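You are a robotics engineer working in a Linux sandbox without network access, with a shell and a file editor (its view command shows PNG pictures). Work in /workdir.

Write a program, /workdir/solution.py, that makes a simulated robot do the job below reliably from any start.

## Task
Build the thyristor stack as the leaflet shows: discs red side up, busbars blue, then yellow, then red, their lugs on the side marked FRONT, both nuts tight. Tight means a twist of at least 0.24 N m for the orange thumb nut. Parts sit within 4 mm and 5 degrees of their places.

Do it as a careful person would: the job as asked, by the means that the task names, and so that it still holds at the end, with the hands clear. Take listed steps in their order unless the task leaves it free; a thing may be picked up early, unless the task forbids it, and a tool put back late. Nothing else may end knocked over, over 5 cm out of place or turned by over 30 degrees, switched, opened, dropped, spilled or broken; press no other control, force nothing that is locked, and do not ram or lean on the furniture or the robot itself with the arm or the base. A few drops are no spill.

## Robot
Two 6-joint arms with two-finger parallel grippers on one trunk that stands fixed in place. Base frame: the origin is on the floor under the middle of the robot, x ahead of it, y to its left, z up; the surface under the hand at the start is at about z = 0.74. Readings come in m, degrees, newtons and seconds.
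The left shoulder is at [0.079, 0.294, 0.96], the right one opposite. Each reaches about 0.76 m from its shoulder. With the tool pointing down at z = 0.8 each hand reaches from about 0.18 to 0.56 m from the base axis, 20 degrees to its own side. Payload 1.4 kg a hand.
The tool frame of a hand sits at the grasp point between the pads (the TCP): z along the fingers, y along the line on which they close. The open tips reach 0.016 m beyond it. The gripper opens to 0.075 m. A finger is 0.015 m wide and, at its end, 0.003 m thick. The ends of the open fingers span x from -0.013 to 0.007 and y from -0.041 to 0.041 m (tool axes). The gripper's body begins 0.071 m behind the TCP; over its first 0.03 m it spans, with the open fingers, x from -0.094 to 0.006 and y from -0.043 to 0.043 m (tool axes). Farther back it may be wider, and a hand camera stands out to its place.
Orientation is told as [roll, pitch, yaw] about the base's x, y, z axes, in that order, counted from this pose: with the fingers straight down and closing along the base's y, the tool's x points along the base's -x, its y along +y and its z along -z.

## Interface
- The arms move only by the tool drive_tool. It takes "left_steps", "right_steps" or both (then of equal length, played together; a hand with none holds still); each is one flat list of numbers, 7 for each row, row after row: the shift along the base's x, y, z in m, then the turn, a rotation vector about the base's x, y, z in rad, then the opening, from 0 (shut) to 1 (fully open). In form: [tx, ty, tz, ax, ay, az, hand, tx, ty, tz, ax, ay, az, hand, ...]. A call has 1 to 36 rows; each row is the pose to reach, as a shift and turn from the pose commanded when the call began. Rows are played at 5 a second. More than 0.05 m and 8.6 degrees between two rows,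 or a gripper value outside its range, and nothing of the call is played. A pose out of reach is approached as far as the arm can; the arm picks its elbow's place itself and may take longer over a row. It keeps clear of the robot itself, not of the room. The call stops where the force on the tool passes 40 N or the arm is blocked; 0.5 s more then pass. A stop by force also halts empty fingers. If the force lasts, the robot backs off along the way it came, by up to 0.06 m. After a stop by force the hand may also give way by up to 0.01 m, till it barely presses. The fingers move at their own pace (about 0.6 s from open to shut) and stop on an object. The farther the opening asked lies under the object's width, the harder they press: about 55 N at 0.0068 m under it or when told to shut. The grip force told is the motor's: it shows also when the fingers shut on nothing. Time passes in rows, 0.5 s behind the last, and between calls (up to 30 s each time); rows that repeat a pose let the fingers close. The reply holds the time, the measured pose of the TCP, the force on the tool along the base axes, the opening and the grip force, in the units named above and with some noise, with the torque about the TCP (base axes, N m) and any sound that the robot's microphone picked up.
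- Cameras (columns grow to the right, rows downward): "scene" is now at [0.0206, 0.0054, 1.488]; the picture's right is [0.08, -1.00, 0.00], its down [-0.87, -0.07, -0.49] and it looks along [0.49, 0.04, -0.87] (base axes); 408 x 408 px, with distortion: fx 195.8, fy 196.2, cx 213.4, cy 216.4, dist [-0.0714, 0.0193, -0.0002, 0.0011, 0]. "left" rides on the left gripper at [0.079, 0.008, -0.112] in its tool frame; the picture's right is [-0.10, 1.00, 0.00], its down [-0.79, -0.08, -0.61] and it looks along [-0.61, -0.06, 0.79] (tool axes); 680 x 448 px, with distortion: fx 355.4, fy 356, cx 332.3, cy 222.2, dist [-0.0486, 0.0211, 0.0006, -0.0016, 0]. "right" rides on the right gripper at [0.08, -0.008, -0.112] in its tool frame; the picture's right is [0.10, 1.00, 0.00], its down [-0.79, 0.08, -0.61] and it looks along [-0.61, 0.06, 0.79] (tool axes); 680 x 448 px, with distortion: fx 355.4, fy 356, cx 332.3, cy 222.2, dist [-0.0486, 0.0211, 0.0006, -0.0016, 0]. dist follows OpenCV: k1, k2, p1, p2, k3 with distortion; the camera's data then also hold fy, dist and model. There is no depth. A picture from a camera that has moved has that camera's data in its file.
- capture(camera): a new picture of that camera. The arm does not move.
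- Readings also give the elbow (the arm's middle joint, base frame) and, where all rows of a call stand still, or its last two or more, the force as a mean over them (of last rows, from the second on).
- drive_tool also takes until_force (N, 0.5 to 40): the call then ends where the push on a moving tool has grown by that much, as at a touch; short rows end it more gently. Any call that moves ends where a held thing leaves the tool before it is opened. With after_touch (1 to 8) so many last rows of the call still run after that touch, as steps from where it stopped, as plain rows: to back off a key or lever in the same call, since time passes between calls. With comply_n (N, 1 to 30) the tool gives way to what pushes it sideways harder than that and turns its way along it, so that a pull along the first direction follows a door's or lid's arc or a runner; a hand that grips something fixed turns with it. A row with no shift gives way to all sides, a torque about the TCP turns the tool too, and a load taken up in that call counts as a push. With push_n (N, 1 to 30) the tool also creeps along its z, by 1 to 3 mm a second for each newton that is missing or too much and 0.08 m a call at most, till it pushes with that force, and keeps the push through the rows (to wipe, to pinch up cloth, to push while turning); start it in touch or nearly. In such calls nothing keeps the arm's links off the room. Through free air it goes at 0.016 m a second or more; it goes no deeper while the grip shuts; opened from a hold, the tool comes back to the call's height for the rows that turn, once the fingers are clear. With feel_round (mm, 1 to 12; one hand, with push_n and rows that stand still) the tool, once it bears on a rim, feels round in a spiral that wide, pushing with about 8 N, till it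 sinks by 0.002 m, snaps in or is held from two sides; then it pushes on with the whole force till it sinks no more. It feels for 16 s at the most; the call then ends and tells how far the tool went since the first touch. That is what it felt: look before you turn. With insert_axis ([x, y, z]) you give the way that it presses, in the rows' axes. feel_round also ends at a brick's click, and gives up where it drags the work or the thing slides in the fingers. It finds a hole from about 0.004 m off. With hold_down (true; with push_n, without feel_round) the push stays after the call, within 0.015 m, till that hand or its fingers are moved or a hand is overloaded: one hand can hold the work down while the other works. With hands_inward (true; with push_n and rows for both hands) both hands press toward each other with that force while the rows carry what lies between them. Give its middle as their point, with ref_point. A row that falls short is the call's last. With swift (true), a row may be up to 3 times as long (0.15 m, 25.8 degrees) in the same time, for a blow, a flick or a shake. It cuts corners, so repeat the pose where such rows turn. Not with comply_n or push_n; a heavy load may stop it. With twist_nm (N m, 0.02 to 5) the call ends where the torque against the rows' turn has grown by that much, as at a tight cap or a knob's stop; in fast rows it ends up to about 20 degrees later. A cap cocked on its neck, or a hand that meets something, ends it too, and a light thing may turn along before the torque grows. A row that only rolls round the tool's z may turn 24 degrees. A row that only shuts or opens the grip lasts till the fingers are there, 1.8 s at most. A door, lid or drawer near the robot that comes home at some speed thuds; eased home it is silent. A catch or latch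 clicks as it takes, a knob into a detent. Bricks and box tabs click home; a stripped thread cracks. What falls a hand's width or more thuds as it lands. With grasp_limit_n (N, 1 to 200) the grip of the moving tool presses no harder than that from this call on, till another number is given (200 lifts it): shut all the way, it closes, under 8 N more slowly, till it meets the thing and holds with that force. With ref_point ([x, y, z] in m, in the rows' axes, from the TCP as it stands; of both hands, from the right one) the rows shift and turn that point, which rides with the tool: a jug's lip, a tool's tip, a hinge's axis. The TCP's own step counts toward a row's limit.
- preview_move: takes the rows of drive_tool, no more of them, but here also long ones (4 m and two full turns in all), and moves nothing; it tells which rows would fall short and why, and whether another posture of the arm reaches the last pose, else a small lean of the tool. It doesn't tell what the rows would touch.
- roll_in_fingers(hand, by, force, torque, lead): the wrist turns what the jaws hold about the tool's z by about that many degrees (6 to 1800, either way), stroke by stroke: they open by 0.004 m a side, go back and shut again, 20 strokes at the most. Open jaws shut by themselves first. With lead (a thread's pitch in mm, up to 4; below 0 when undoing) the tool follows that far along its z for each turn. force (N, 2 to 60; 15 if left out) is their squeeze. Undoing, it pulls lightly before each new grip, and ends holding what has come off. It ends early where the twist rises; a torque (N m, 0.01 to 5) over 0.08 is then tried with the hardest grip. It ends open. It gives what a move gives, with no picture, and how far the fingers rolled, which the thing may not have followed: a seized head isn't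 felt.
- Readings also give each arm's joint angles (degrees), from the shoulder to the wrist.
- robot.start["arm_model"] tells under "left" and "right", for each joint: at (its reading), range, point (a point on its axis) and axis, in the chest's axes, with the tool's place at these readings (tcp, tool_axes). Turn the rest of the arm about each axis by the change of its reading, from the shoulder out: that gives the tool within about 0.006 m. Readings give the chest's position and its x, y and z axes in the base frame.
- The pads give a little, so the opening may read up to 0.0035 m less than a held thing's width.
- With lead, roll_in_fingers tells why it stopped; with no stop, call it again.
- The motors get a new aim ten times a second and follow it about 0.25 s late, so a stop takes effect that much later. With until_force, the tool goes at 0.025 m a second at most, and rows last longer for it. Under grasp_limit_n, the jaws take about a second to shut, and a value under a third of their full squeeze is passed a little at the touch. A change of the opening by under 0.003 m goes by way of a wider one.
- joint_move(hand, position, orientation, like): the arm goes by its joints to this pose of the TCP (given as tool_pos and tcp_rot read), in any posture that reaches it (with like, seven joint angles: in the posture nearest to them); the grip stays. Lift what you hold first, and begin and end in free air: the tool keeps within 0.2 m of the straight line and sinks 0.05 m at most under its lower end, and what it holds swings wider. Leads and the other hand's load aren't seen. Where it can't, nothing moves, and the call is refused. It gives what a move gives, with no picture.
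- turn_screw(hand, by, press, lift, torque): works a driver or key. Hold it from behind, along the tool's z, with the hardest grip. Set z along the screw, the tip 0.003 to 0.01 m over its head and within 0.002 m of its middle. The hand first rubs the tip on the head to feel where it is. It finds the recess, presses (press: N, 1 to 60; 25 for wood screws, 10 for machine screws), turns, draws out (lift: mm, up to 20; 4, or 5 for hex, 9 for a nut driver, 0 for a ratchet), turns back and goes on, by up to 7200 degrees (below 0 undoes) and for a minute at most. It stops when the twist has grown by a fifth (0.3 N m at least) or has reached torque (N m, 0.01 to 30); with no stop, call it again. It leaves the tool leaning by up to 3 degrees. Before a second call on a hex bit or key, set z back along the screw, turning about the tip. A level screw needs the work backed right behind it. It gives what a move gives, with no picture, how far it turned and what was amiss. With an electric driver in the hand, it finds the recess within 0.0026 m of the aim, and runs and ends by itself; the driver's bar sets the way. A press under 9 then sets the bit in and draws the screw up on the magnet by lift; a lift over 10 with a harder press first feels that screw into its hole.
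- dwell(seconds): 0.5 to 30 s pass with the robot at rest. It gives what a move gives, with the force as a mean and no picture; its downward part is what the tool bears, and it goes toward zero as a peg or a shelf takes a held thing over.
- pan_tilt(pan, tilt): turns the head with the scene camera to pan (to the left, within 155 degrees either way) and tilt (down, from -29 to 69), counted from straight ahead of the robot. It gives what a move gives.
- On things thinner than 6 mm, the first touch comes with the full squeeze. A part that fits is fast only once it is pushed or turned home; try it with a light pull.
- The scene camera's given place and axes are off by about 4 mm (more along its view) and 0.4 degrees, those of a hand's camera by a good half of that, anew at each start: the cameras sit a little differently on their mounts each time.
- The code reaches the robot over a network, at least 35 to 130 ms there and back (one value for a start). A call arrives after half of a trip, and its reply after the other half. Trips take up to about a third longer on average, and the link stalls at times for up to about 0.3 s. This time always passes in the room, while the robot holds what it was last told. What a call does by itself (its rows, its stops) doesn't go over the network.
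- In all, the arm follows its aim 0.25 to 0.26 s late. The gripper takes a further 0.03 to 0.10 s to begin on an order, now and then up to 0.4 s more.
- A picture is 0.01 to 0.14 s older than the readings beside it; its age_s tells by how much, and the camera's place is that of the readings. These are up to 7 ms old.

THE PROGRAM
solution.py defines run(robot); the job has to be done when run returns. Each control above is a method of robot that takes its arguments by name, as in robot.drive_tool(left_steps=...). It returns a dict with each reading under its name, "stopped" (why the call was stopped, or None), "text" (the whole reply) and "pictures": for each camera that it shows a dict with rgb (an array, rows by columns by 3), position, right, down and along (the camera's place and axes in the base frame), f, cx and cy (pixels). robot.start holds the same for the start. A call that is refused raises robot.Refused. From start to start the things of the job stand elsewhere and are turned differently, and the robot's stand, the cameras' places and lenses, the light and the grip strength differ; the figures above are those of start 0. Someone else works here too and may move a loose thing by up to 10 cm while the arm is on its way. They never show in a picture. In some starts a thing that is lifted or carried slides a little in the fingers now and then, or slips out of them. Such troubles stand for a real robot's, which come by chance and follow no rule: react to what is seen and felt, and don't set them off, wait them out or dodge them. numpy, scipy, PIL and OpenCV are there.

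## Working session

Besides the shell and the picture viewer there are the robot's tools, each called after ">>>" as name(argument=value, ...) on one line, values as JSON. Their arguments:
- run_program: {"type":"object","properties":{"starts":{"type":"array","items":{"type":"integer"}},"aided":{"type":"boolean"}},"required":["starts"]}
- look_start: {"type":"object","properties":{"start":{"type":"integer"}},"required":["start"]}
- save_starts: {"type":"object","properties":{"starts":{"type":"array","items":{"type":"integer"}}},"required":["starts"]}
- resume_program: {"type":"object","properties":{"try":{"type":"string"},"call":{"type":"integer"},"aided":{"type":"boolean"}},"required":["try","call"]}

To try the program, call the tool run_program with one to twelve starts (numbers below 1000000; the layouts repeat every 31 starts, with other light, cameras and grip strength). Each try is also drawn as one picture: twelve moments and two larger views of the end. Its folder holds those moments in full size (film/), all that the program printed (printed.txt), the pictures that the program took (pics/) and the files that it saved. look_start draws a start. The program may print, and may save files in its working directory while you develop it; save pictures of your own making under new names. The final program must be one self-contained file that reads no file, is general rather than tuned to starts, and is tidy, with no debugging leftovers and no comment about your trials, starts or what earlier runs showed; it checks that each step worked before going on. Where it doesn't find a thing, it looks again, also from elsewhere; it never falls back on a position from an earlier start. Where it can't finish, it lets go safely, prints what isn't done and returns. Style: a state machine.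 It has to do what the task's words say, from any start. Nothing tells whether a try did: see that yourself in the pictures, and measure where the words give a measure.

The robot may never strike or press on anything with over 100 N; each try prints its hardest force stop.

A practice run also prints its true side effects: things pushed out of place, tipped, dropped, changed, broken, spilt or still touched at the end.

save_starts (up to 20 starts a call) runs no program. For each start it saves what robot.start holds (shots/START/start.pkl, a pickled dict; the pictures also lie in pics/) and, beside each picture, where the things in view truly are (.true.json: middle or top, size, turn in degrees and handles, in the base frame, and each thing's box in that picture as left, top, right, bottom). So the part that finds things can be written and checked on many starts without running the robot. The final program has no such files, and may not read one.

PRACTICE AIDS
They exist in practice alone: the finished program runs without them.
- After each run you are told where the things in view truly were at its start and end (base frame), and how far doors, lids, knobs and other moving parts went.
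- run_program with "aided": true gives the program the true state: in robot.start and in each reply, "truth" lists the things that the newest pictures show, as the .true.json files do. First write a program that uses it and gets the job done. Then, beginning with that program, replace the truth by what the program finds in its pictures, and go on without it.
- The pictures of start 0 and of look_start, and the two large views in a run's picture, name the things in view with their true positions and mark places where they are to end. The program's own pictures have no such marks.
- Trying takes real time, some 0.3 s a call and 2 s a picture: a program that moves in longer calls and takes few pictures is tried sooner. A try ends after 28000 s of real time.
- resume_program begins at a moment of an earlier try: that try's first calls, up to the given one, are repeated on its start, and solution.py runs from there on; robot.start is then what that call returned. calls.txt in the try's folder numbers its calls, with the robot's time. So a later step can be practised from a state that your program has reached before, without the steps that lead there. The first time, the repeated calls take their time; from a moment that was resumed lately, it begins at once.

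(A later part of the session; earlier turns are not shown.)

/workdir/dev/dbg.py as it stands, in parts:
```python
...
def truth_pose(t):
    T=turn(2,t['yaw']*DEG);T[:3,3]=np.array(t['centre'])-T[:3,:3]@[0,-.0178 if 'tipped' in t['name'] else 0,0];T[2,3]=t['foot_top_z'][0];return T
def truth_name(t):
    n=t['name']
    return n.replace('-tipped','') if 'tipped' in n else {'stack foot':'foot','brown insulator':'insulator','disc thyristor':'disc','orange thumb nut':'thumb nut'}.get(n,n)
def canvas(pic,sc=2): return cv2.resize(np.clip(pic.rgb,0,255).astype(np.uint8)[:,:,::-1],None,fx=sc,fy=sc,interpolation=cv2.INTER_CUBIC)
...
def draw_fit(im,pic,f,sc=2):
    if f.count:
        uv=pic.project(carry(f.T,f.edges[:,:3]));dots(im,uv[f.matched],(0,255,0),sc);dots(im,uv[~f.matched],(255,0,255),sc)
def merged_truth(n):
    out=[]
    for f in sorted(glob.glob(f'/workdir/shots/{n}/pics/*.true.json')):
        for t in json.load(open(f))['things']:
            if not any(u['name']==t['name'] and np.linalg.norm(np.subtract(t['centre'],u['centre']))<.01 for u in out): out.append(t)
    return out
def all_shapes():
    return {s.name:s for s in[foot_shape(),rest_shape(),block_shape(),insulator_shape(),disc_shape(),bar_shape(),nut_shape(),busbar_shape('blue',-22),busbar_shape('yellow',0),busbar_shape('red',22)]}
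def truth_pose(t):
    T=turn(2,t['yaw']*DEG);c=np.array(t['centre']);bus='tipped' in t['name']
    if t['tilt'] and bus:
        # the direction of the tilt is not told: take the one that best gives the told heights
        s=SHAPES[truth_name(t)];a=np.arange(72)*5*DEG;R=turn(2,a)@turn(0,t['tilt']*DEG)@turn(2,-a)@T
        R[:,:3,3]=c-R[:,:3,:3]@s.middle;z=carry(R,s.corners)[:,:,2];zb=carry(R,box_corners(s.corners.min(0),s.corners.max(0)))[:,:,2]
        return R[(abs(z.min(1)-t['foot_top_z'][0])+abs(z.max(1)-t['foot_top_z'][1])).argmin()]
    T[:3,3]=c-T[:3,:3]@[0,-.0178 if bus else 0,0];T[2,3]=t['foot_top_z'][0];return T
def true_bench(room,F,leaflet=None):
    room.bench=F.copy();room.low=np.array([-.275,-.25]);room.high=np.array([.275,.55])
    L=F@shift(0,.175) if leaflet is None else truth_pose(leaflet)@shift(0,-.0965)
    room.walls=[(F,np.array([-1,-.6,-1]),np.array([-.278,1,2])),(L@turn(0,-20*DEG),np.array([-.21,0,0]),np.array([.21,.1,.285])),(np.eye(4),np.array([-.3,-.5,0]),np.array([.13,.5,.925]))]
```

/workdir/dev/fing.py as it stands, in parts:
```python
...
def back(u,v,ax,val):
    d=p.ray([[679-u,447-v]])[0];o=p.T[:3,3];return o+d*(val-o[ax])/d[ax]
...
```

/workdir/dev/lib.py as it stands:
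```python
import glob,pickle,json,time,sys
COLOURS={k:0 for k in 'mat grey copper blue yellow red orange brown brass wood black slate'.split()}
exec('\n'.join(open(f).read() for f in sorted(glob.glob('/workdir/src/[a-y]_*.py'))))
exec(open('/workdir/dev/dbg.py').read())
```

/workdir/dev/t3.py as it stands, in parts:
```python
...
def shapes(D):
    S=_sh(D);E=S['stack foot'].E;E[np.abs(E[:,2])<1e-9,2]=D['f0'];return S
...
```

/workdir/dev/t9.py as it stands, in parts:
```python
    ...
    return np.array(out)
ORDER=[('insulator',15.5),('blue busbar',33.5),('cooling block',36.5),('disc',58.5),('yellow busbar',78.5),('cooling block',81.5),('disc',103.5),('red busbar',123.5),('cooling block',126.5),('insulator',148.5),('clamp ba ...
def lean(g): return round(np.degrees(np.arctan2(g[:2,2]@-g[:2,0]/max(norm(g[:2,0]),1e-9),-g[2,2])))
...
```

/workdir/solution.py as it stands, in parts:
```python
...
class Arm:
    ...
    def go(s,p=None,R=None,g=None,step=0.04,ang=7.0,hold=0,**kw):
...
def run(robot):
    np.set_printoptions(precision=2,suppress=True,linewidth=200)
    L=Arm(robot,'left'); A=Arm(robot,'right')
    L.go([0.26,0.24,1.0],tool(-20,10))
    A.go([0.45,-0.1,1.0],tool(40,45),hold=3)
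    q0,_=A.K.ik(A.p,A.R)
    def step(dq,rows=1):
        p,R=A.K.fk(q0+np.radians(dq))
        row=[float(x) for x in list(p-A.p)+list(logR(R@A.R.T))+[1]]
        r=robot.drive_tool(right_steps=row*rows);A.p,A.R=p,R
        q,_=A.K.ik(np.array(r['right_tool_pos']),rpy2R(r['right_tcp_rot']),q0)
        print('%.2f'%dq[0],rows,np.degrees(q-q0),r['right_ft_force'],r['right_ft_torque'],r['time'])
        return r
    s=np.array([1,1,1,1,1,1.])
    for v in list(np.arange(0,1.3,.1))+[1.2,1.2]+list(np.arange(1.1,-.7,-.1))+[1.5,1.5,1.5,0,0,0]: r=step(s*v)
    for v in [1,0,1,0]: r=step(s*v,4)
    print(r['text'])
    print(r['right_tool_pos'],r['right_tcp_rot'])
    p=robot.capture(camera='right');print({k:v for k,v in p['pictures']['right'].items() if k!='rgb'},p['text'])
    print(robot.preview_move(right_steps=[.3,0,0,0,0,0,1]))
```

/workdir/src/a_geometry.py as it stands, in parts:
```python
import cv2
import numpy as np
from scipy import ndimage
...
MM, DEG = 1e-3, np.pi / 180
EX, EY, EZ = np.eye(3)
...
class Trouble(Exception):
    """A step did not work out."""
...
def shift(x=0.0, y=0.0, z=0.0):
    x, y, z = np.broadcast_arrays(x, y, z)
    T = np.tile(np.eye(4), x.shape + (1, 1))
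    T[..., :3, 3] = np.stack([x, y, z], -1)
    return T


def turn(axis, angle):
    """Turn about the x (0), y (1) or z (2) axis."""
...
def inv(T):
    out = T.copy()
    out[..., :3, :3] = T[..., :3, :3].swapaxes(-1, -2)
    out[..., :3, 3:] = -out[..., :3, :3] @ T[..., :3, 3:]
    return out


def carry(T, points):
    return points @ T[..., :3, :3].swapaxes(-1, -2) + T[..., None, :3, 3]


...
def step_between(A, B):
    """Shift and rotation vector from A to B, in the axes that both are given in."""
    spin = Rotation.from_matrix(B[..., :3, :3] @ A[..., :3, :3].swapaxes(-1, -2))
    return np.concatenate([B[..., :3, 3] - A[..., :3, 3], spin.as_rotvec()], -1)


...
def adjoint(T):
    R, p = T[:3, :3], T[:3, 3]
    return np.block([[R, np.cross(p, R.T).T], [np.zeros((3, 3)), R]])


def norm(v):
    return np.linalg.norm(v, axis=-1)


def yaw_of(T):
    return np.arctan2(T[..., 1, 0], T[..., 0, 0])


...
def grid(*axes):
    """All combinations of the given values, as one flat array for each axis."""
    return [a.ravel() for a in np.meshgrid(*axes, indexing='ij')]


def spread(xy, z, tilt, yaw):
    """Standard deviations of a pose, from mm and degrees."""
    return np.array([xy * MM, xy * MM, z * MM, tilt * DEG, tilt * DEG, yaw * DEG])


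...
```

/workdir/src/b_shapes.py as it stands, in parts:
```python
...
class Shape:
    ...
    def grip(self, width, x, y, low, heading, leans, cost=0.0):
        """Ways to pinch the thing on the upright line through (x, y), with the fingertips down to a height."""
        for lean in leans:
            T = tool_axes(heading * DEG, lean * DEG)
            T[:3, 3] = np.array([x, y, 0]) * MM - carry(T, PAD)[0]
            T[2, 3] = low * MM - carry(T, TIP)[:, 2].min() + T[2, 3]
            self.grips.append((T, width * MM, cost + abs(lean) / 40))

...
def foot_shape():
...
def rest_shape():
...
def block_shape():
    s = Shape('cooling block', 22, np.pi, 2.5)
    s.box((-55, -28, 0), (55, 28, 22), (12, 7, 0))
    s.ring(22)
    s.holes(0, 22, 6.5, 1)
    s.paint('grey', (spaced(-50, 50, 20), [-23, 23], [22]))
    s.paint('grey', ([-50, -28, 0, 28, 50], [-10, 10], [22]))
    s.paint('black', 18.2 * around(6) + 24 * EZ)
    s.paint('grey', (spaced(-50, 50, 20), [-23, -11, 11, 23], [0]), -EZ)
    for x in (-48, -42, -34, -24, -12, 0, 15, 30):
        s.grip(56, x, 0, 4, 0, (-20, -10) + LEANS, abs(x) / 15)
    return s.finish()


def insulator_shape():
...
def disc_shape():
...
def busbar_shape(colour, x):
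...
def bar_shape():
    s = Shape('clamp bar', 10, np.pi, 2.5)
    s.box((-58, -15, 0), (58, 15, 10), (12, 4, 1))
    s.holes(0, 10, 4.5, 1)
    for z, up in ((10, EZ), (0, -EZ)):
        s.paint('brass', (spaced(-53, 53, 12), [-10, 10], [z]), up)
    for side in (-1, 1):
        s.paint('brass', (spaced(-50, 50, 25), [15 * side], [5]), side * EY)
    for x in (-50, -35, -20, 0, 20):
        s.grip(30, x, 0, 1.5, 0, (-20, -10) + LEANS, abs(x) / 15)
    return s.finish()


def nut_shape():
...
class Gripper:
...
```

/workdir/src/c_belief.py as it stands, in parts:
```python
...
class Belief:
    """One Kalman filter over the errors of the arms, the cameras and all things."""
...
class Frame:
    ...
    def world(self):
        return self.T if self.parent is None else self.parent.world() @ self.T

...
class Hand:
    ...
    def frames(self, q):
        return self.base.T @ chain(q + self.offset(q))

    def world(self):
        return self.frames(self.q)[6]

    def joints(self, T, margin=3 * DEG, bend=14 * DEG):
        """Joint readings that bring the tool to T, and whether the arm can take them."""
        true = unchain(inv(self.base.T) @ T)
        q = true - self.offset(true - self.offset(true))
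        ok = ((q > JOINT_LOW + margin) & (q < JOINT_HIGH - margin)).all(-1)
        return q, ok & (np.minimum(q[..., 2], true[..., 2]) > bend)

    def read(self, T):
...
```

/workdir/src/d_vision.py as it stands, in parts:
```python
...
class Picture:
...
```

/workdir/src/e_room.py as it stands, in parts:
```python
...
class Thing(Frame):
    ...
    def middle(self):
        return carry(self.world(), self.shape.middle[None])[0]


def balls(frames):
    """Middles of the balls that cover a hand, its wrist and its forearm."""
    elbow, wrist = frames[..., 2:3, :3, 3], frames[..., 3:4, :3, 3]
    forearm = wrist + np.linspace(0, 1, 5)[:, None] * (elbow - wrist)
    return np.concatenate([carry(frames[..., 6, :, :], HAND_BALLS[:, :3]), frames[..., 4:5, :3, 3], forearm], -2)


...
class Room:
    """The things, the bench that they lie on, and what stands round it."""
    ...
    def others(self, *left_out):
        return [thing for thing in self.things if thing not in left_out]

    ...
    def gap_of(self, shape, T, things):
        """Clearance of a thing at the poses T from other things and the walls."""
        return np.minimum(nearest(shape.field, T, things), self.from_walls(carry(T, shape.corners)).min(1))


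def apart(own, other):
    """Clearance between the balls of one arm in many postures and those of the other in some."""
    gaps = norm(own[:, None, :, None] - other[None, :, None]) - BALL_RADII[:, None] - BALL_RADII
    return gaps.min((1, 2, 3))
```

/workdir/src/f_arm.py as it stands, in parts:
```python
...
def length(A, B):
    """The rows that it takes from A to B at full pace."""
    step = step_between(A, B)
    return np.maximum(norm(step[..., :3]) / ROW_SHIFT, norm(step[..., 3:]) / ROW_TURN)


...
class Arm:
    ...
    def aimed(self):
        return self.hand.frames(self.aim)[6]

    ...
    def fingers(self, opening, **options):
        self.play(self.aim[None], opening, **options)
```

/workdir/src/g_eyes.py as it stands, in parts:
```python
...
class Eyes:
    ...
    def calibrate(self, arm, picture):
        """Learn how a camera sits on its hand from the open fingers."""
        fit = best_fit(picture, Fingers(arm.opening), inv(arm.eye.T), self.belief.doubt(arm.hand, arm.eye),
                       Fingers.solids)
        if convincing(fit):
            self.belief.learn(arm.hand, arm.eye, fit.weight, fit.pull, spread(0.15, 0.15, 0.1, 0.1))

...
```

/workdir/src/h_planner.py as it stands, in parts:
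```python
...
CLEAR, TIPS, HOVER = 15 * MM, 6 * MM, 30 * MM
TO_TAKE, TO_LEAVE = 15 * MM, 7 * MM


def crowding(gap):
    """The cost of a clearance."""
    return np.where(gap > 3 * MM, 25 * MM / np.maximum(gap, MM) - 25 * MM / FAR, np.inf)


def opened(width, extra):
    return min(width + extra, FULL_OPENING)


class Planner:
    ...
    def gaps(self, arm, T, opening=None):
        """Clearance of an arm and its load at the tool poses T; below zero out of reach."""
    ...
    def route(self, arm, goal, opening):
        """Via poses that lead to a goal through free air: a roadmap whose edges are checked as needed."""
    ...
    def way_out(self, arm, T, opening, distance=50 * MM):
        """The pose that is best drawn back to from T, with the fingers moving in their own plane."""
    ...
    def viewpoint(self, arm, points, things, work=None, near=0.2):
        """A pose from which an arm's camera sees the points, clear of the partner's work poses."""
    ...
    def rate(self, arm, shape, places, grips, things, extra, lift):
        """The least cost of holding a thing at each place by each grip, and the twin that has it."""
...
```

```bash
cd /workdir; cat >> src/h_planner.py <<'E'

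    def free_spots(self, thing, count):
        """Poses in which a thing could lie on the bench with room round it."""
        room, shape = self.room, thing.shape
        xy = self.random.uniform(room.low, np.minimum(room.high, [1, 0.15]), (12 * count, 2))
        spots = room.bench @ shift(*xy.T) @ turn(2, self.random.uniform(-np.pi, np.pi, len(xy)))
        corners = carry(inv(room.bench) @ spots, shape.corners)[..., :2]
        spots = spots[((corners > room.low + 15 * MM) & (corners < room.high - 15 * MM)).all((1, 2))]
        return spots[room.gap_of(shape, spots, room.others(thing)) > 10 * MM][:count]

    def options(self, thing, place, extra, lift):
        """Cost, arm, grip and twin of each way to hold a thing at a place, the best first."""
        shape, found = thing.shape, []
        for arm in self.arms:
            cost, twin = self.rate(arm, shape, place[None], range(len(shape.grips)), self.room.others(thing), extra, lift)
            found += [Hold(cost[0, k] + shape.grips[k][2], arm, k, twin[0, k]) for k in np.nonzero(cost[0] < np.inf)[0]]
        return sorted(found, key=lambda hold: hold.cost)

    def best_at(self, thing, spots, holds, extra):
        """For each spot, the least cost of going on with one of the holds, that hold, and its twin there."""
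        best = [(np.inf, None, 0)] * len(spots)
        for arm in self.arms:
            own = [hold for hold in holds if hold.arm is arm][:6]
            if own and len(spots):
                cost, twin = self.rate(arm, thing.shape, spots, [hold.grip for hold in own],
                                       self.room.others(thing), extra, HOVER)
                cost += [hold.cost for hold in own]
                best = [min(old, (cost[n, k], own[k], twin[n, k]), key=lambda entry: entry[0])
                        for n, (old, k) in enumerate(zip(best, cost.argmin(1)))]
        return best

    def transfer(self, thing, goal, lift, patience):
        """The next move that brings a thing to its goal: straight there, or to a spot for a better grip."""
        shape = thing.shape
        takes, leaves = self.options(thing, thing.world(), TO_TAKE, HOVER), self.options(thing, goal, TO_LEAVE, lift)
        moves = [Move(take.cost + leave.cost - shape.grips[take.grip][2], thing, take, goal, leave.twin, True)
                 for take in takes for leave in leaves if (take.arm, take.grip) == (leave.arm, leave.grip)]
        direct = min([move.cost for move in moves], default=np.inf)
        if takes and leaves and direct > leaves[0].cost + patience + 1:
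            spots = self.free_spots(thing, 400 if shape.symmetry else 50)
            onward = np.array([entry[0] for entry in self.best_at(thing, spots, leaves, TO_TAKE)])
            good = np.argsort(onward)[:60 if shape.symmetry else 10]
            for n, (cost, take, twin) in zip(good, self.best_at(thing, spots[good], takes, TO_LEAVE)):
                if onward[n] + cost < np.inf:
                    way = norm(spots[n, :3, 3] - thing.world()[:3, 3])
                    moves.append(Move(onward[n] + patience + 0.3 * cost + 2 * way, thing, take, spots[n], twin, False))
        return min(moves, key=lambda move: move.cost, default=None), bool(takes), bool(leaves)
E
python3 - <<'E'
s=open('/workdir/src/h_planner.py').read()
s=s.replace('''def crowding(gap):''','''Hold = namedtuple('Hold', 'cost arm grip twin')


class Move:
    """Take a thing with a hold and put it at a goal: its place in the stack (final), or a spot on the bench."""

    def __init__(self, cost, thing, take, goal, twin, final):
        shape = thing.shape
        self.cost, self.thing, self.arm, self.final = cost, thing, take.arm, final
        self.grip, self.width = shape.twins[take.twin] @ shape.grips[take.grip][0], shape.grips[take.grip][1]
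        self.goal = goal @ shape.twins[twin] @ inv(shape.twins[take.twin])


def crowding(gap):''').replace("TO_TAKE, TO_LEAVE = 15 * MM, 7 * MM\n\n\nHold","TO_TAKE, TO_LEAVE = 15 * MM, 7 * MM\nHold")
open('/workdir/src/h_planner.py','w').write(s)
s=open('/workdir/src/a_geometry.py').read()
s=s.replace("import cv2\n","from collections import namedtuple\n\nimport cv2\n",1)
open('/workdir/src/a_geometry.py','w').write(s)
E
cat > src/m_job.py <<'E'
# ---------------------------------------------------------------- the job

LEAFLET = ['insulator', 'blue busbar', 'cooling block', 'disc', 'yellow busbar', 'cooling block', 'disc',
           'red busbar', 'cooling block', 'insulator', 'clamp bar']
HOLES = np.array([[-ROD_X, 0, 0], [ROD_X, 0, 0]])


class Job:
    """A state machine: each state does one step, checks it, and names the next state."""

    def __init__(self, robot):
        self.robot, self.belief, self.room = robot, Belief(), Room()
        self.shapes = {shape.name: shape for shape in (
            foot_shape(), rest_shape(), block_shape(), insulator_shape(), disc_shape(), bar_shape(), nut_shape(),
            busbar_shape('blue', -22), busbar_shape('yellow', 0), busbar_shape('red', 22))}
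        self.arms = left, right = [Arm(robot, self.belief, side) for side in ('left', 'right')]
        left.partner, right.partner = right, left
        self.eyes, self.planner = Eyes(self.belief, self.room), Planner(self.room, self.arms)
        self.stack, self.move, self.regrips = [], None, 0
        for arm in self.arms:
            arm.picture = Picture(robot.start['pictures'][arm.side], arm.eye)
            self.eyes.calibrate(arm, arm.picture)

    # ------------------------------------------------------------ helpers

    def travel(self, arm, goal, opening=None):
        """Bring an arm to a pose through free air, slowly where it is tight."""
        opening = arm.opening if arm.held else arm.asked if opening is None else opening
        tight = self.planner.gaps(arm, goal[None], opening)[0] < CLEAR
        entry = self.planner.way_out(arm, goal, opening) if tight else goal
        if length(arm.aimed(), entry) > 0.02 or abs(opening - arm.opening) > 3 * MM:
            arm.follow(self.planner.route(arm, entry, opening), 0.6 if arm.held else 1.0,
                       opening=None if arm.held else opening)
        if tight:
            arm.settle(entry, 3 * MM, tries=2)
            arm.follow([goal], 0.3)

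    def make_way(self, arm, work):
        """Send the other arm home if it stands near the poses that this one will work in."""
        busy = balls(arm.hand.frames(arm.hand.joints(np.array(work))[0]))
        if apart(arm.partner.balls(), busy)[0] < 2 * FAR:
            self.travel(arm.partner, arm.partner.home, 0.0)

    def seat(self):
        """The frame that the next part is laid by, its place in that frame, and the height it comes down from."""
        foot, shape = self.stack[0], self.shapes[LEAFLET[len(self.stack) - 1]]
        if not shape.symmetry:
            return self.stack[-1], shift(z=self.stack[-1].shape.height), 7 * MM
        height = sum(thing.shape.height for thing in self.stack)
        return foot, shift(z=height), ROD_TOP + 4 * MM - height

    def hold(self, move):
        """The thing now rides with the hand; it may slide, and swing about the line between the pads."""
        arm, G = move.arm, move.grip
        swing = np.r_[np.cross(carry(G, PAD)[0], G[:3, 1]), G[:3, 1]] * 3 * DEG
        slack = adjoint(G) * [2 * MM, 0.5 * MM, 2 * MM, 0.8 * DEG, 0, 0.8 * DEG]
        self.belief.put(move.thing, inv(G), np.c_[slack, swing], arm.hand)
        arm.held, arm.hand.load = move.thing, move.thing.shape.weight
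        arm.load_point = carry(inv(G), move.thing.shape.middle[None])

    def let_go(self, arm, T, sigma, parent=None):
        """Hand the weight over, open the fingers a little and draw back."""
        thing, opening = arm.held, opened(self.move.width, TO_LEAVE)
        arm.play(np.tile(arm.aim, (2, 1)), bear=0.0)
        arm.held, arm.hand.load = None, 0.0
        self.belief.put(thing, T, sigma * [1, 1, 1, 1, 1, thing.shape.symmetry > 0], parent)
        arm.fingers(opening)
        arm.follow([self.planner.way_out(arm, arm.aimed(), opening)], 0.3)

    def wiggle(self, arm, place, radius):
        """Let the held thing rub round a place, so that it finds its way in."""
        k = np.arange(1, 25)
        size = radius * np.sin(np.pi * k / 24).clip(0) ** 0.7
        twist = turn(2, 0.6 * size / ROD_X * np.sin(0.55 * k) * (arm.held.shape.symmetry > 0))
        poses = place @ shift(size * np.cos(0.9 * k), size * np.sin(0.9 * k)) @ twist @ inv(arm.held.T)
        arm.play(arm.hand.joints(poses)[0])

    # ------------------------------------------------------------ states

    def choose(self):
        """Plan the next move of the part that the leaflet asks for."""
        if len(self.stack) > len(LEAFLET):
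            return self.finish
        name, (base, place, lift) = LEAFLET[len(self.stack) - 1], self.seat()
        parts = [thing for thing in self.room.things if thing.shape.name == name and not thing.stacked]
        plans = [self.planner.transfer(part, base.world() @ place, lift, 2 + 3 * self.regrips) for part in parts]
        self.move = min([plan[0] for plan in plans if plan[0]], key=lambda move: move.cost, default=None)
        if self.move is None:
            raise Trouble(f'no way was found to bring the {name} to the stack {[p[1:] for p in plans]}')
        return self.fetch

    def fetch(self):
        move = self.move
        arm, thing = move.arm, move.thing

        def tool(height):
            return shift(z=height) @ thing.world() @ move.grip

        self.make_way(arm, [tool(0), tool(0.1), move.goal @ move.grip, shift(z=0.1) @ move.goal @ move.grip])
        self.travel(arm, tool(HOVER), opened(move.width, TO_TAKE))
        if thing not in self.eyes.look(arm):
            raise Trouble(f'the {thing.shape.name} is not where it was')
        arm.settle(tool(HOVER - 6 * MM), 2 * MM, tries=3)
        self.eyes.look(arm)
        arm.follow([tool(1.5 * MM)], 0.25)
        arm.settle(tool(0), 1.5 * MM, tries=3)
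        arm.fingers(0.0)
        if not -5 * MM < arm.opening - move.width < 2.5 * MM:
            raise Trouble(f'the fingers missed the {thing.shape.name}')
        self.hold(move)
        arm.follow([shift(z=HOVER + 10 * MM) @ arm.aimed()], 0.25, bear=thing.shape.weight)
        self.eyes.look(arm)
        return self.bring if move.final else self.set_aside

    def set_aside(self):
        """Put the held thing down on the bench, to be taken with another grip."""
        move = self.move
        arm, thing = move.arm, move.thing
        self.travel(arm, shift(z=HOVER) @ move.goal @ inv(thing.T))
        self.eyes.look(arm)
        arm.settle(shift(z=12 * MM) @ move.goal @ inv(thing.T), 2 * MM, tries=3)
        arm.follow([shift(z=-2 * MM) @ move.goal @ inv(thing.T)], 0.15)
        self.let_go(arm, move.goal, spread(3, 0.3, 0.3, 3))
        self.eyes.look(arm)
        self.regrips += 1
        return self.choose

    def bring(self):
        """Carry the held part over its seat, with the other hand's camera watching."""
        move, (base, place, lift) = self.move, self.seat()
        arm, thing = move.arm, move.thing
        self.place = place @ turn(2, yaw_of(inv(base.world()) @ move.goal))
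        if thing.shape.symmetry:
            self.place = place @ turn(2, np.pi * round(yaw_of(self.place) / np.pi))
        places = shift(z=np.array([lift, 0, lift / 2, lift + 0.04])) @ base.world() @ self.place
        points = np.vstack([*carry(places[[0, 0, 1]], thing.shape.clumps[::3, 0]),
                            carry(places[0], HOLES - 0.02 * EZ)])
        work = places @ inv(thing.T)
        work = np.concatenate([work, [arm.aimed(), self.planner.way_out(arm, work[1], arm.opening)]])
        self.travel(arm.partner, self.planner.viewpoint(arm.partner, points, self.room.others(thing), work), 0.0)
        self.travel(arm, shift(z=12 * MM) @ work[0])
        return self.lower

    def lower(self):
        """Line the part up with its seat, let it down, and let go."""
        (base, _, lift), arm, thing = self.seat(), self.move.arm, self.move.thing
        marks = HOLES if thing.shape.symmetry else HOLES * 0.3

        def place(height):
            return shift(z=height) @ base.world() @ self.place

        def tool(height):
            return place(height) @ inv(thing.T)

        def short_of(height):
            return (carry(thing.world(), marks) - carry(place(height), marks))[:, 2].max()

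        for height in (lift + 5 * MM, lift):
            self.eyes.look(arm.partner)
            self.eyes.look(arm)
            arm.settle(tool(height), 2 * MM if height > lift else 0.8 * MM, carry(thing.T, marks))
        heights = [h for h in (lift - 12 * MM, lift - 45 * MM) if h > 5 * MM] + [-1.5 * MM]
        for height in heights:
            arm.follow([tool(height)], 0.12 if height == heights[0] else 0.2)
            allowed = 4 * MM if height > 0 else 1.5 * MM - height
            for radius in (2 * MM, 4 * MM):
                if short_of(height) > allowed:
                    self.wiggle(arm, place(height), radius)
            if short_of(height) > allowed:
                self.eyes.look(arm.partner)
                self.eyes.look(arm)
                if short_of(height) > allowed:
                    raise Trouble(f'the {thing.shape.name} does not go down')
        self.let_go(arm, inv(self.stack[0].world()) @ place(0), spread(1.5, 1.5, 2, 2), self.stack[0])
        return self.check

    def check(self):
        (base, place, _), arm, thing = self.seat(), self.move.arm, self.move.thing
        self.eyes.look(arm)
        self.eyes.look(arm.partner)
        off = inv(base.world() @ place) @ thing.world()
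        if norm(off[:2, 3]) > 3.5 * MM or abs(off[2, 3]) > 2 * MM or off[2, 2] < np.cos(3.5 * DEG):
            raise Trouble(f'the {thing.shape.name} does not sit in its place')
        thing.stacked, self.regrips = True, 0
        self.stack.append(thing)
        return self.choose

    def finish(self):
        for arm in self.arms:
            self.travel(arm, arm.home)
E
cat > dev/hooks.py <<'E'

# ======== development hooks
import pickle,io,os,time,glob,json,traceback
np.set_printoptions(precision=1,suppress=True,linewidth=220)
class Spy:
    def __init__(s,robot,n=0):
        s.r=robot;s.n=n;s.start=robot.start;s.Refused=robot.Refused;s.truth=[];s.last=None
    def __getattr__(s,name):
        f=getattr(s.r,name)
        def call(**kw):
            s.n+=1;r=f(**kw)
            if name=='capture': s.truth=r.get('truth') or []
            else: s.last=r
            if r.get('stopped'): print('  #%d STOP'%s.n,r['stopped'])
            t=r.get('text','')
            for key in('ound','hear','thud','click','crack'):
                i=t.find(key)
                if i>=0 and name!='capture': print('  #%d'%s.n,t[max(0,i-10):i+70].replace('\n',' '));break
            return r
        return call
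def log(job,*a): print('#%d'%job.robot.n,*a,flush=True)
JOB=None
def truth_err(job,thing):
    c=thing.middle() if 'busbar' in thing.shape.name else carry(thing.world(),np.array([[0,0,thing.shape.middle[2]]]))[0]
    ts=[t for t in job.robot.truth if truth_name(t)==thing.shape.name]
    if not ts: return ''
    t=min(ts,key=lambda t:norm(t['centre']-c));return 'true-est %s tilt %s'%((t['centre']-c)@job.room.bench[:3,:3]*1e3,t['tilt'])
_look=Eyes.look
def look(self,arm):
    job=JOB;fits={};_fit=Eyes.fit
    def fit(s,a,thing,*k):
        fits[thing]=_fit(s,a,thing,*k);return fits[thing]
    Eyes.fit=fit;before=arm.hand.frames(arm.hand.q)[6];q=arm.hand.q
    try: seen=_look(self,arm)
    finally: Eyes.fit=_fit
    im=canvas(arm.picture)
    for f in fits.values():
        if f.count: draw_fit(im,arm.picture,f)
    cv2.imwrite('dbg_%03d.jpg'%job.robot.n,im[::-1,::-1],[1,85])
    th=job.move.thing if job.move else None
    o=' '.join('%s!%.2f/%d/%.0f'%(t.shape.name[:4],f.share,f.count,f.surprise) for t,f in fits.items() if t not in seen and f.count>=20)
    x=''
    if th in fits: x='| %s %.2f/%d/%.0f %s'%(th.shape.name[:4],fits[th].share,fits[th].count,fits[th].surprise,truth_err(job,th))
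    if th is not None and th.parent is job.move.arm.hand: x+=' inhand %s'%(step_between(np.eye(4),job.move.grip@th.T)*U)
    log(job,' look',arm.side[0],'seen',len(seen),'innov %.1f'%(norm(arm.hand.frames(q)[6][:3,3]-before[:3,3])*1e3),o,x)
    return seen
Eyes.look=look
_settle=Arm.settle
def settle(self,T,tol,*a,**k):
    n=JOB.robot.n;m=_settle(self,T,tol,*a,**k)
    if VERBOSE: log(JOB,' settle',self.side[0],'%d calls miss %.1f'%(JOB.robot.n-n,m*1e3),'trim',self.trim/DEG)
    return m
Arm.settle=settle
_follow=Arm.follow
def follow(self,way,pace=1.0,**k):
    _follow(self,way,pace,**k)
    if VERBOSE: log(JOB,' follow',self.side[0],len(way),'miss',(self.hand.world()[:3,3]-way[-1][:3,3])@JOB.room.bench[:3,:3]*1e3,'dq',(self.hand.q-self.aim)/DEG)
Arm.follow=follow
_wiggle=Job.wiggle
def wiggle(self,arm,place,radius):
    a=(inv(place)@arm.held.world());_wiggle(self,arm,place,radius);b=(inv(place)@arm.held.world())
    log(self,' wiggle %.1f'%(radius*1e3),step_between(np.eye(4),a)*U,'->',step_between(np.eye(4),b)*U)
Job.wiggle=wiggle
def lean_of(g): return round(np.degrees(np.arctan2(g[:2,2]@-g[:2,0]/max(norm(g[:2,0]),1e-9),-g[2,2])))
def describe(job):
    m=job.move;B=inv(job.room.bench);f=lambda T:'%s/%.0f'%(((B@T)[:2,3]*1e3).round(),yaw_of(B@T)/DEG)
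    return '%s %s cost %.1f lean %d at %s w%.0f from %s to %s'%(m.thing.shape.name,m.arm.side,m.cost,lean_of(m.grip),(carry(m.grip,PAD)[0]*1e3).round(),m.width*1e3,f(m.thing.world()),'STACK' if m.final else f(m.goal))
def persistent(job):
    ids={id(job.robot):'robot'};objs={'robot':job.robot}
    for k,v in list(job.shapes.items())+[(a.side,a.gripper) for a in job.arms]+[(k,v) for k,v in globals().items() if isinstance(v,type) and v.__module__==Job.__module__]:
        ids[id(v)]=k;objs[k]=v
    return ids,objs
def save(job,state):
    ids,_=persistent(job)
    class P(pickle.Pickler):
        def persistent_id(s,o): return ids.get(id(o))
    pics=[a.picture for a in job.arms]
    for a in job.arms:
        p=Picture.__new__(Picture);p.__dict__={k:v for k,v in a.picture.__dict__.items() if np.size(v)<100 and k!='camera'};a.picture=p
    with open('ck_%03d_%s.pkl'%(job.robot.n,state.__name__),'wb') as f: P(f).dump((job.__dict__,state.__name__))
    for a,p in zip(job.arms,pics): a.picture=p
def load(robot,path):
    job=Job.__new__(Job);objs=dict(robot=robot,left=Gripper(1),right=Gripper(-1),**SHAPES)
    class Up(pickle.Unpickler):
        def persistent_load(s,k): return objs[k] if k in objs else globals()[k]
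    job.__dict__,name=Up(open(path,'rb')).load();return job,getattr(job,name)
def aided_survey(self):
    tr=list(self.robot.start['truth'])
    for a in self.arms: a.follow([a.home],opening=FULL_OPENING)
    for t in self.robot.capture(camera='scene')['truth']:
        if not any(u['name']==t['name'] and norm(np.subtract(t['centre'],u['centre']))<.01 for u in tr): tr.append(t)
    for t in tr:
        if truth_name(t) in self.shapes:
            s=self.shapes[truth_name(t)];th=Thing(self.belief,s,truth_pose(t),spread(3,3,6,4) if t['tilt'] else spread(3,.2,.15,3 if s.symmetry else .01));self.room.things.append(th)
            if s.name=='foot': self.stack=[th];th.stacked=True
    true_bench(self.room,self.stack[0].T,([t for t in tr if t['name']=='leaflet']+[None])[0])
    for a,ps in zip(self.arms,([(-.13,-.1),(-.1,.05),(.1,-.1)],[(.15,-.08),(.15,.05),(0,.05)])):
        for p in ps:
            pts=carry(self.room.bench,np.c_[np.stack(grid([-.06,0,.06],[-.06,0,.06]),1)+p,np.zeros(9)])
            self.travel(a,self.planner.viewpoint(a,pts,self.room.things,near=.24),0.0);self.eyes.look(a)
        if a.sign>0: self.travel(a,a.home)
    return self.choose
def run(robot):
    global JOB,SHAPES
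    SHAPES=all_shapes();t0=time.time()
    if RESUME:
        spy=Spy(robot,int(os.path.basename(RESUME).split('_')[1]));job,state=load(spy,RESUME)
    else:
        job=Job(Spy(robot));state=aided_survey.__get__(job)
    JOB=job
    if 'experiment' in globals(): state=experiment(job,state)
    while state:
        log(job,state.__name__.upper(),'%.0fs'%(time.time()-t0),describe(job) if state.__name__=='fetch' else '')
        if job.robot.n and hasattr(job,state.__name__): save(job,state)
        if state.__name__=='choose' and len(job.stack)>STOP_AT: break
        try: state=state()
        except Trouble as e:
            log(job,'TROUBLE',e);break
        except Exception:
            print(traceback.format_exc());break
E
cat > dev/build.py <<'E'
import sys,glob
# build.py [KEY=value ...] [extra.py]
opt=dict(RESUME='None',STOP_AT='99',VERBOSE='0');extra=[]
for a in sys.argv[1:]:
    if '=' in a: k,v=a.split('=',1);opt[k]=repr(glob.glob('/workdir/runs/%s*'%v)[0]) if k=='RESUME' else v
    else: extra.append(open(a).read())
src='\n\n'.join(open(f).read().strip('\n')+'\n' for f in sorted(glob.glob('/workdir/src/[a-y]_*.py')))
if 'COLOURS = ' not in src: src+="COLOURS={k:0 for k in 'mat grey copper blue yellow red orange brown brass wood black slate'.split()}\n"
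open('/workdir/solution.py','w').write(src+open('/workdir/dev/hooks.py').read()+open('/workdir/dev/dbg.py').read()+''.join('%s=%s\n'%kv for kv in opt.items())+'\n'.join(extra))
print(opt)
E
cat > dev/mock.py <<'E'
# offline run of the planner with perfect execution:  mock.py start...
import sys,pickle,glob,subprocess,os
exec(open('/workdir/solution.py').read())
RESUME=None;VERBOSE=0
class Robot:
    class Refused(Exception): pass
    def __init__(s,n):
        s.start=pickle.load(open(f'/workdir/shots/{n}/start.pkl','rb'));s.start['truth']=merged_truth(n);s.state=dict(s.start)
        if n==12: s.start['truth'].append(dict(name='stack foot',centre=[.544,-.021,.83],yaw=-135,tilt=0,foot_top_z=[.74,.9]))
    def capture(s,camera): return dict(truth=[])
    def drive_tool(s,**kw): return dict(s.state,stopped=None)
ROWS=[0]
def play(self,joints,opening=None,bear=None,**o):
    JOB.robot.n+=1;ROWS[0]+=len(joints)
    assert self.hand.joints(self.hand.frames(joints)[:,6],0,5*DEG)[1].all(),'rows out of reach'
    self.aim=self.hand.q=joints[-1]
    if opening is not None:
        self.asked=self.opening=np.ravel(opening)[-1]
        m=JOB.move
        if self.asked==0 and m and m.arm is self and len(joints)==1 and hasattr(m,'grip') and length(self.aimed(),m.thing.world()@m.grip)<.2: self.opening=m.width
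Arm.play=play
def look(self,arm): JOB.robot.n+=1;return {t:1 for t in self.room.things}
Eyes.look=look
save=lambda *a:0
def log(job,*a):
    if a[0] in('FETCH','TROUBLE','FINISH','DRAG') or len(sys.argv)==2 and a[0].isupper(): print(' ',*a,flush=True)
for n in map(int,sys.argv[1:]):
    print('start',n);ROWS[0]=0;run(Robot(n));print('  calls',JOB.robot.n,'rows',ROWS[0],'stack',len(JOB.stack)-1)
E
python3 dev/build.py; time python3 dev/mock.py 0
```

```text
{'RESUME': 'None', 'STOP_AT': '99', 'VERBOSE': '0'}
start 0
  AIDED_SURVEY 3s 
  CHOOSE 4s 
  FETCH 6s insulator left cost 11.3 lean 10 at [0. 0. 6.] w42 from [  52. -113.]/159 to [ 125. -168.]/148
  SET_ASIDE 6s 
  CHOOSE 6s 
  FETCH 7s insulator left cost 8.7 lean 56 at [0. 0. 8.] w42 from [ 125. -168.]/148 to STACK
  BRING 7s 
  LOWER 7s 
  CHECK 7s 
  CHOOSE 7s 
  FETCH 7s blue busbar left cost 1.9 lean 44 at [-22. -48.   9.] w18 from [ 179. -109.]/-73 to STACK
  BRING 7s 
  LOWER 8s 
  CHECK 8s 
  CHOOSE 8s 
  FETCH 9s cooling block left cost 8.9 lean 28 at [0. 0. 9.] w56 from [-155.  -81.]/-7 to [ 132. -176.]/-167
  SET_ASIDE 9s 
  CHOOSE 9s 
  FETCH 10s cooling block right cost 5.5 lean 56 at [-48.   0.  10.] w56 from [ 132. -176.]/-167 to STACK
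  BRING 10s 
  LOWER 10s 
  CHECK 10s 
  CHOOSE 10s 
  FETCH 10s disc left cost 8.3 lean 56 at [0. 0. 8.] w48 from [  40. -202.]/-79 to STACK
  BRING 10s 
  LOWER 11s 
  CHECK 11s 
  CHOOSE 11s 
  FETCH 11s yellow busbar left cost 1.8 lean 40 at [  0. -48.   9.] w18 from [175.  20.]/10 to STACK
  BRING 11s 
  LOWER 11s 
  CHECK 11s 
  CHOOSE 11s 
  FETCH 12s cooling block left cost 7.7 lean 28 at [0. 0. 9.] w56 from [-190. -194.]/-23 to [ 139. -168.]/-174
  SET_ASIDE 12s 
  CHOOSE 12s 
  FETCH 12s cooling block right cost 4.4 lean 56 at [-34.   0.  10.] w56 from [ 139. -168.]/-174 to STACK
  BRING 12s 
  LOWER 12s 
  CHECK 13s 
  CHOOSE 13s 
  FETCH 13s disc right cost 7.7 lean 56 at [0. 0. 8.] w48 from [ -77. -193.]/-14 to STACK
  BRING 13s 
  LOWER 13s 
  CHECK 13s 
  CHOOSE 13s 
  FETCH 13s red busbar right cost 2.6 lean 28 at [ 22. -48.  12.] w4 from [159. 119.]/10 to STACK
  BRING 14s 
  LOWER 14s 
  CHECK 14s 
  CHOOSE 14s 
  TROUBLE no way was found to bring the cooling block to the stack [(False, True)]
  calls 268 rows 1092 stack 8
real	0m15.903s
user	0m14.620s
sys	0m1.400s
```

```bash
cd /workdir; python3 dev/build.py VERBOSE=1
```

```text
{'RESUME': 'None', 'STOP_AT': '99', 'VERBOSE': '1'}
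```

>>> run_program(starts=[0], aided=true)

```text
start 0: the program ran to its end; ended at 270 s after 189 calls; force stops 0; side effects: stack disc1 is still touched; stack foot is still touched; picture: runs/011_start0/film.png
truly, at the start (base frame, m): brown insulator middle [0.5, 0.069, 0.749], turned -132.0 degrees; blue-tipped busbar middle [0.346, -0.058, 0.763], turned 152.0 degrees; cooling block middle [0.541, 0.25, 0.752], turned -158.0 degrees; disc thyristor middle [0.462, 0.17, 0.75], turned -149.0 degrees; yellow-tipped busbar middle [0.42, -0.149, 0.762], turned -125.0 degrees; cooling block middle [0.596, 0.146, 0.752], turned -142.0 degrees; disc thyristor middle [0.373, 0.094, 0.75], turned 146.0 degrees; red-tipped busbar middle [0.501, -0.207, 0.762], turned -125.0 degrees; cooling block middle [0.692, 0.11, 0.752], turned -137.0 degrees; brown insulator middle [0.427, 0.022, 0.749], turned 24.0 degrees; clamp bar middle [0.74, 0.024, 0.745], turned -149.0 degrees; orange thumb nut middle [0.677, -0.064, 0.75], turned 118.0 degrees; orange thumb nut middle [0.585, -0.144, 0.75], turned 67.0 degrees; busbar rest middle [0.434, -0.159, 0.745], turned -125.0 degrees; stack foot middle [0.544, -0.021, 0.834], turned -135.0 degrees
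truly, at the end (base frame, m): brown insulator middle [0.5, 0.069, 0.749], turned -132.0 degrees; blue-tipped busbar middle [0.534, -0.009, 0.787], turned -135.0 degrees; cooling block middle [0.546, -0.021, 0.79], turned 45.0 degrees; disc thyristor middle [0.462, 0.17, 0.75], turned -149.0 degrees; yellow-tipped busbar middle [0.42, -0.149, 0.762], turned -125.0 degrees; cooling block middle [0.596, 0.146, 0.752], turned -142.0 degrees; disc thyristor middle [0.552, -0.025, 0.818], turned 134.0 degrees; red-tipped busbar middle [0.501, -0.207, 0.762], turned -125.0 degrees; cooling block middle [0.692, 0.11, 0.752], turned -137.0 degrees; brown insulator middle [0.545, -0.022, 0.766], turned 15.0 degrees; clamp bar middle [0.74, 0.024, 0.745], turned -149.0 degrees; orange thumb nut middle [0.677, -0.064, 0.75], turned 118.0 degrees; orange thumb nut middle [0.585, -0.144, 0.75], turned 67.0 degrees; stack foot middle [0.546, -0.023, 0.835], turned -135.0 degrees; busbar rest middle [0.434, -0.159, 0.745], turned -125.0 degrees; leaflet middle [0.747, -0.233, 0.873], turned -128.0 degrees
l seen 11 innov 1.2 disc!0.62/65/22 thum!0.42/24/0 insu!0.57/54/10 | disc 0.56/62/2 true-est [ 1.1   0.36 -0.07] tilt 0
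#163  follow l 1 miss [ 0.95 -0.87 -0.85] dq [-0.23  0.09  0.15 -0.16  0.26  0.02]
#163  settle l 1 calls miss 1.6 trim [-0.16  0.33  0.13 -0.24 -0.22  0.26]
#164  look l seen 12 innov 0.5 disc!0.68/65/7 insu!0.56/54/1 | disc 0.55/62/1 true-est [ 1.09  0.33 -0.1 ] tilt 0
#165  follow l 1 miss [ 1.43 -2.92 -1.99] dq [-0.1   0.12  0.38 -0.15 -0.1   0.22]
#167  settle l 2 calls miss 1.4 trim [ 0.14  0.33 -0.12 -0.25 -0.08 -0.02]
#169  follow l 1 miss [ 0.55 -1.46 -3.98] dq [ 0.03  0.64 -0.15  0.23 -0.13 -0.05]
#170  look l seen 8 innov 0.8 cool!0.49/77/1 disc!0.60/63/1 | disc 0.79/43/0 true-est [ 1.09 -0.5  -0.53] tilt 1 inhand [ 0.7   0.12 -0.66  0.37 -0.69 -0.01]
#170 BRING 340s 
#171  follow r 1 miss [ 1.13  1.39 -0.48] dq [-0.04 -0.05  0.17 -0.09 -0.58  0.44]
#172  follow l 1 miss [ 0.86 -1.55 -2.38] dq [-0.09  0.06  0.23  0.03  0.14 -0.23]
#172  settle l 0 calls miss 3.0 trim [ 0.14  0.33 -0.12 -0.25 -0.08 -0.02]
#173  follow l 1 miss [-1.56 -2.8  -1.88] dq [ 0.26 -0.12  0.34  0.26 -0.2   0.22]
#173 LOWER 352s 
#174  look r seen 7 innov 1.3  | disc 0.76/29/1 true-est [ 5.45  1.   -1.2 ] tilt 3 inhand [ 3.19 -4.61  0.1   1.51 -1.18  0.  ]
#175  look l seen 9 innov 0.8  | disc 0.74/43/26 true-est [ 2.05 -0.1  -1.58] tilt 3 inhand [ 1.69 -0.61  0.08  0.44  0.7   0.02]
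#176  follow l 1 miss [-1.49 -1.94 -1.96] dq [ 0.13 -0.    0.26  0.14  0.36 -0.37]
#177  settle l 2 calls miss 1.2 trim [ 0.03  0.33 -0.32 -0.36 -0.37  0.27]
#178  look r seen 7 innov 0.4  | disc 0.93/28/1 true-est [ 2.09  0.05 -1.69] tilt 0 inhand [ 1.84 -0.63  0.11  0.36  0.69  0.02]
#179  look l seen 9 innov 0.2  | disc 0.79/43/3 true-est [ 1.9   0.16 -1.57] tilt 0 inhand [ 1.61 -0.48 -0.06  0.3   0.55  0.02]
#184  settle l 5 calls miss 2.8 trim [-0.25  0.77 -0.17 -0.25 -0.48  0.13]
#185  follow l 1 miss [-1.2   5.27  9.99] dq [-0.03 -0.62  0.02 -1.33  0.05  0.03]
#186  wiggle 2.0 [-5.93 -1.4  10.21 -0.57  1.87 -0.03] -> [-7.29 -1.6  10.08 -0.78  2.28 -0.1 ]
#187  wiggle 4.0 [-7.29 -1.6  10.08 -0.78  2.28 -0.1 ] -> [-8.4  -1.22  9.62 -0.83  2.48 -0.33]
#188  look r seen 7 innov 0.5  | disc 0.77/30/3 true-est [ 1.34  0.93 -0.6 ] tilt 3 inhand [ 1.85 -0.5  -0.04  0.29  0.58  0.02]
#189  look l seen 6 innov 0.8 cool!0.57/80/1 insu!0.59/27/6 | disc 0.84/43/2 true-est [ 1.36  1.   -0.38] tilt 3 inhand [ 1.66 -0.42 -0.1   0.26  0.57  0.02]
#189 TROUBLE the disc does not go down
```

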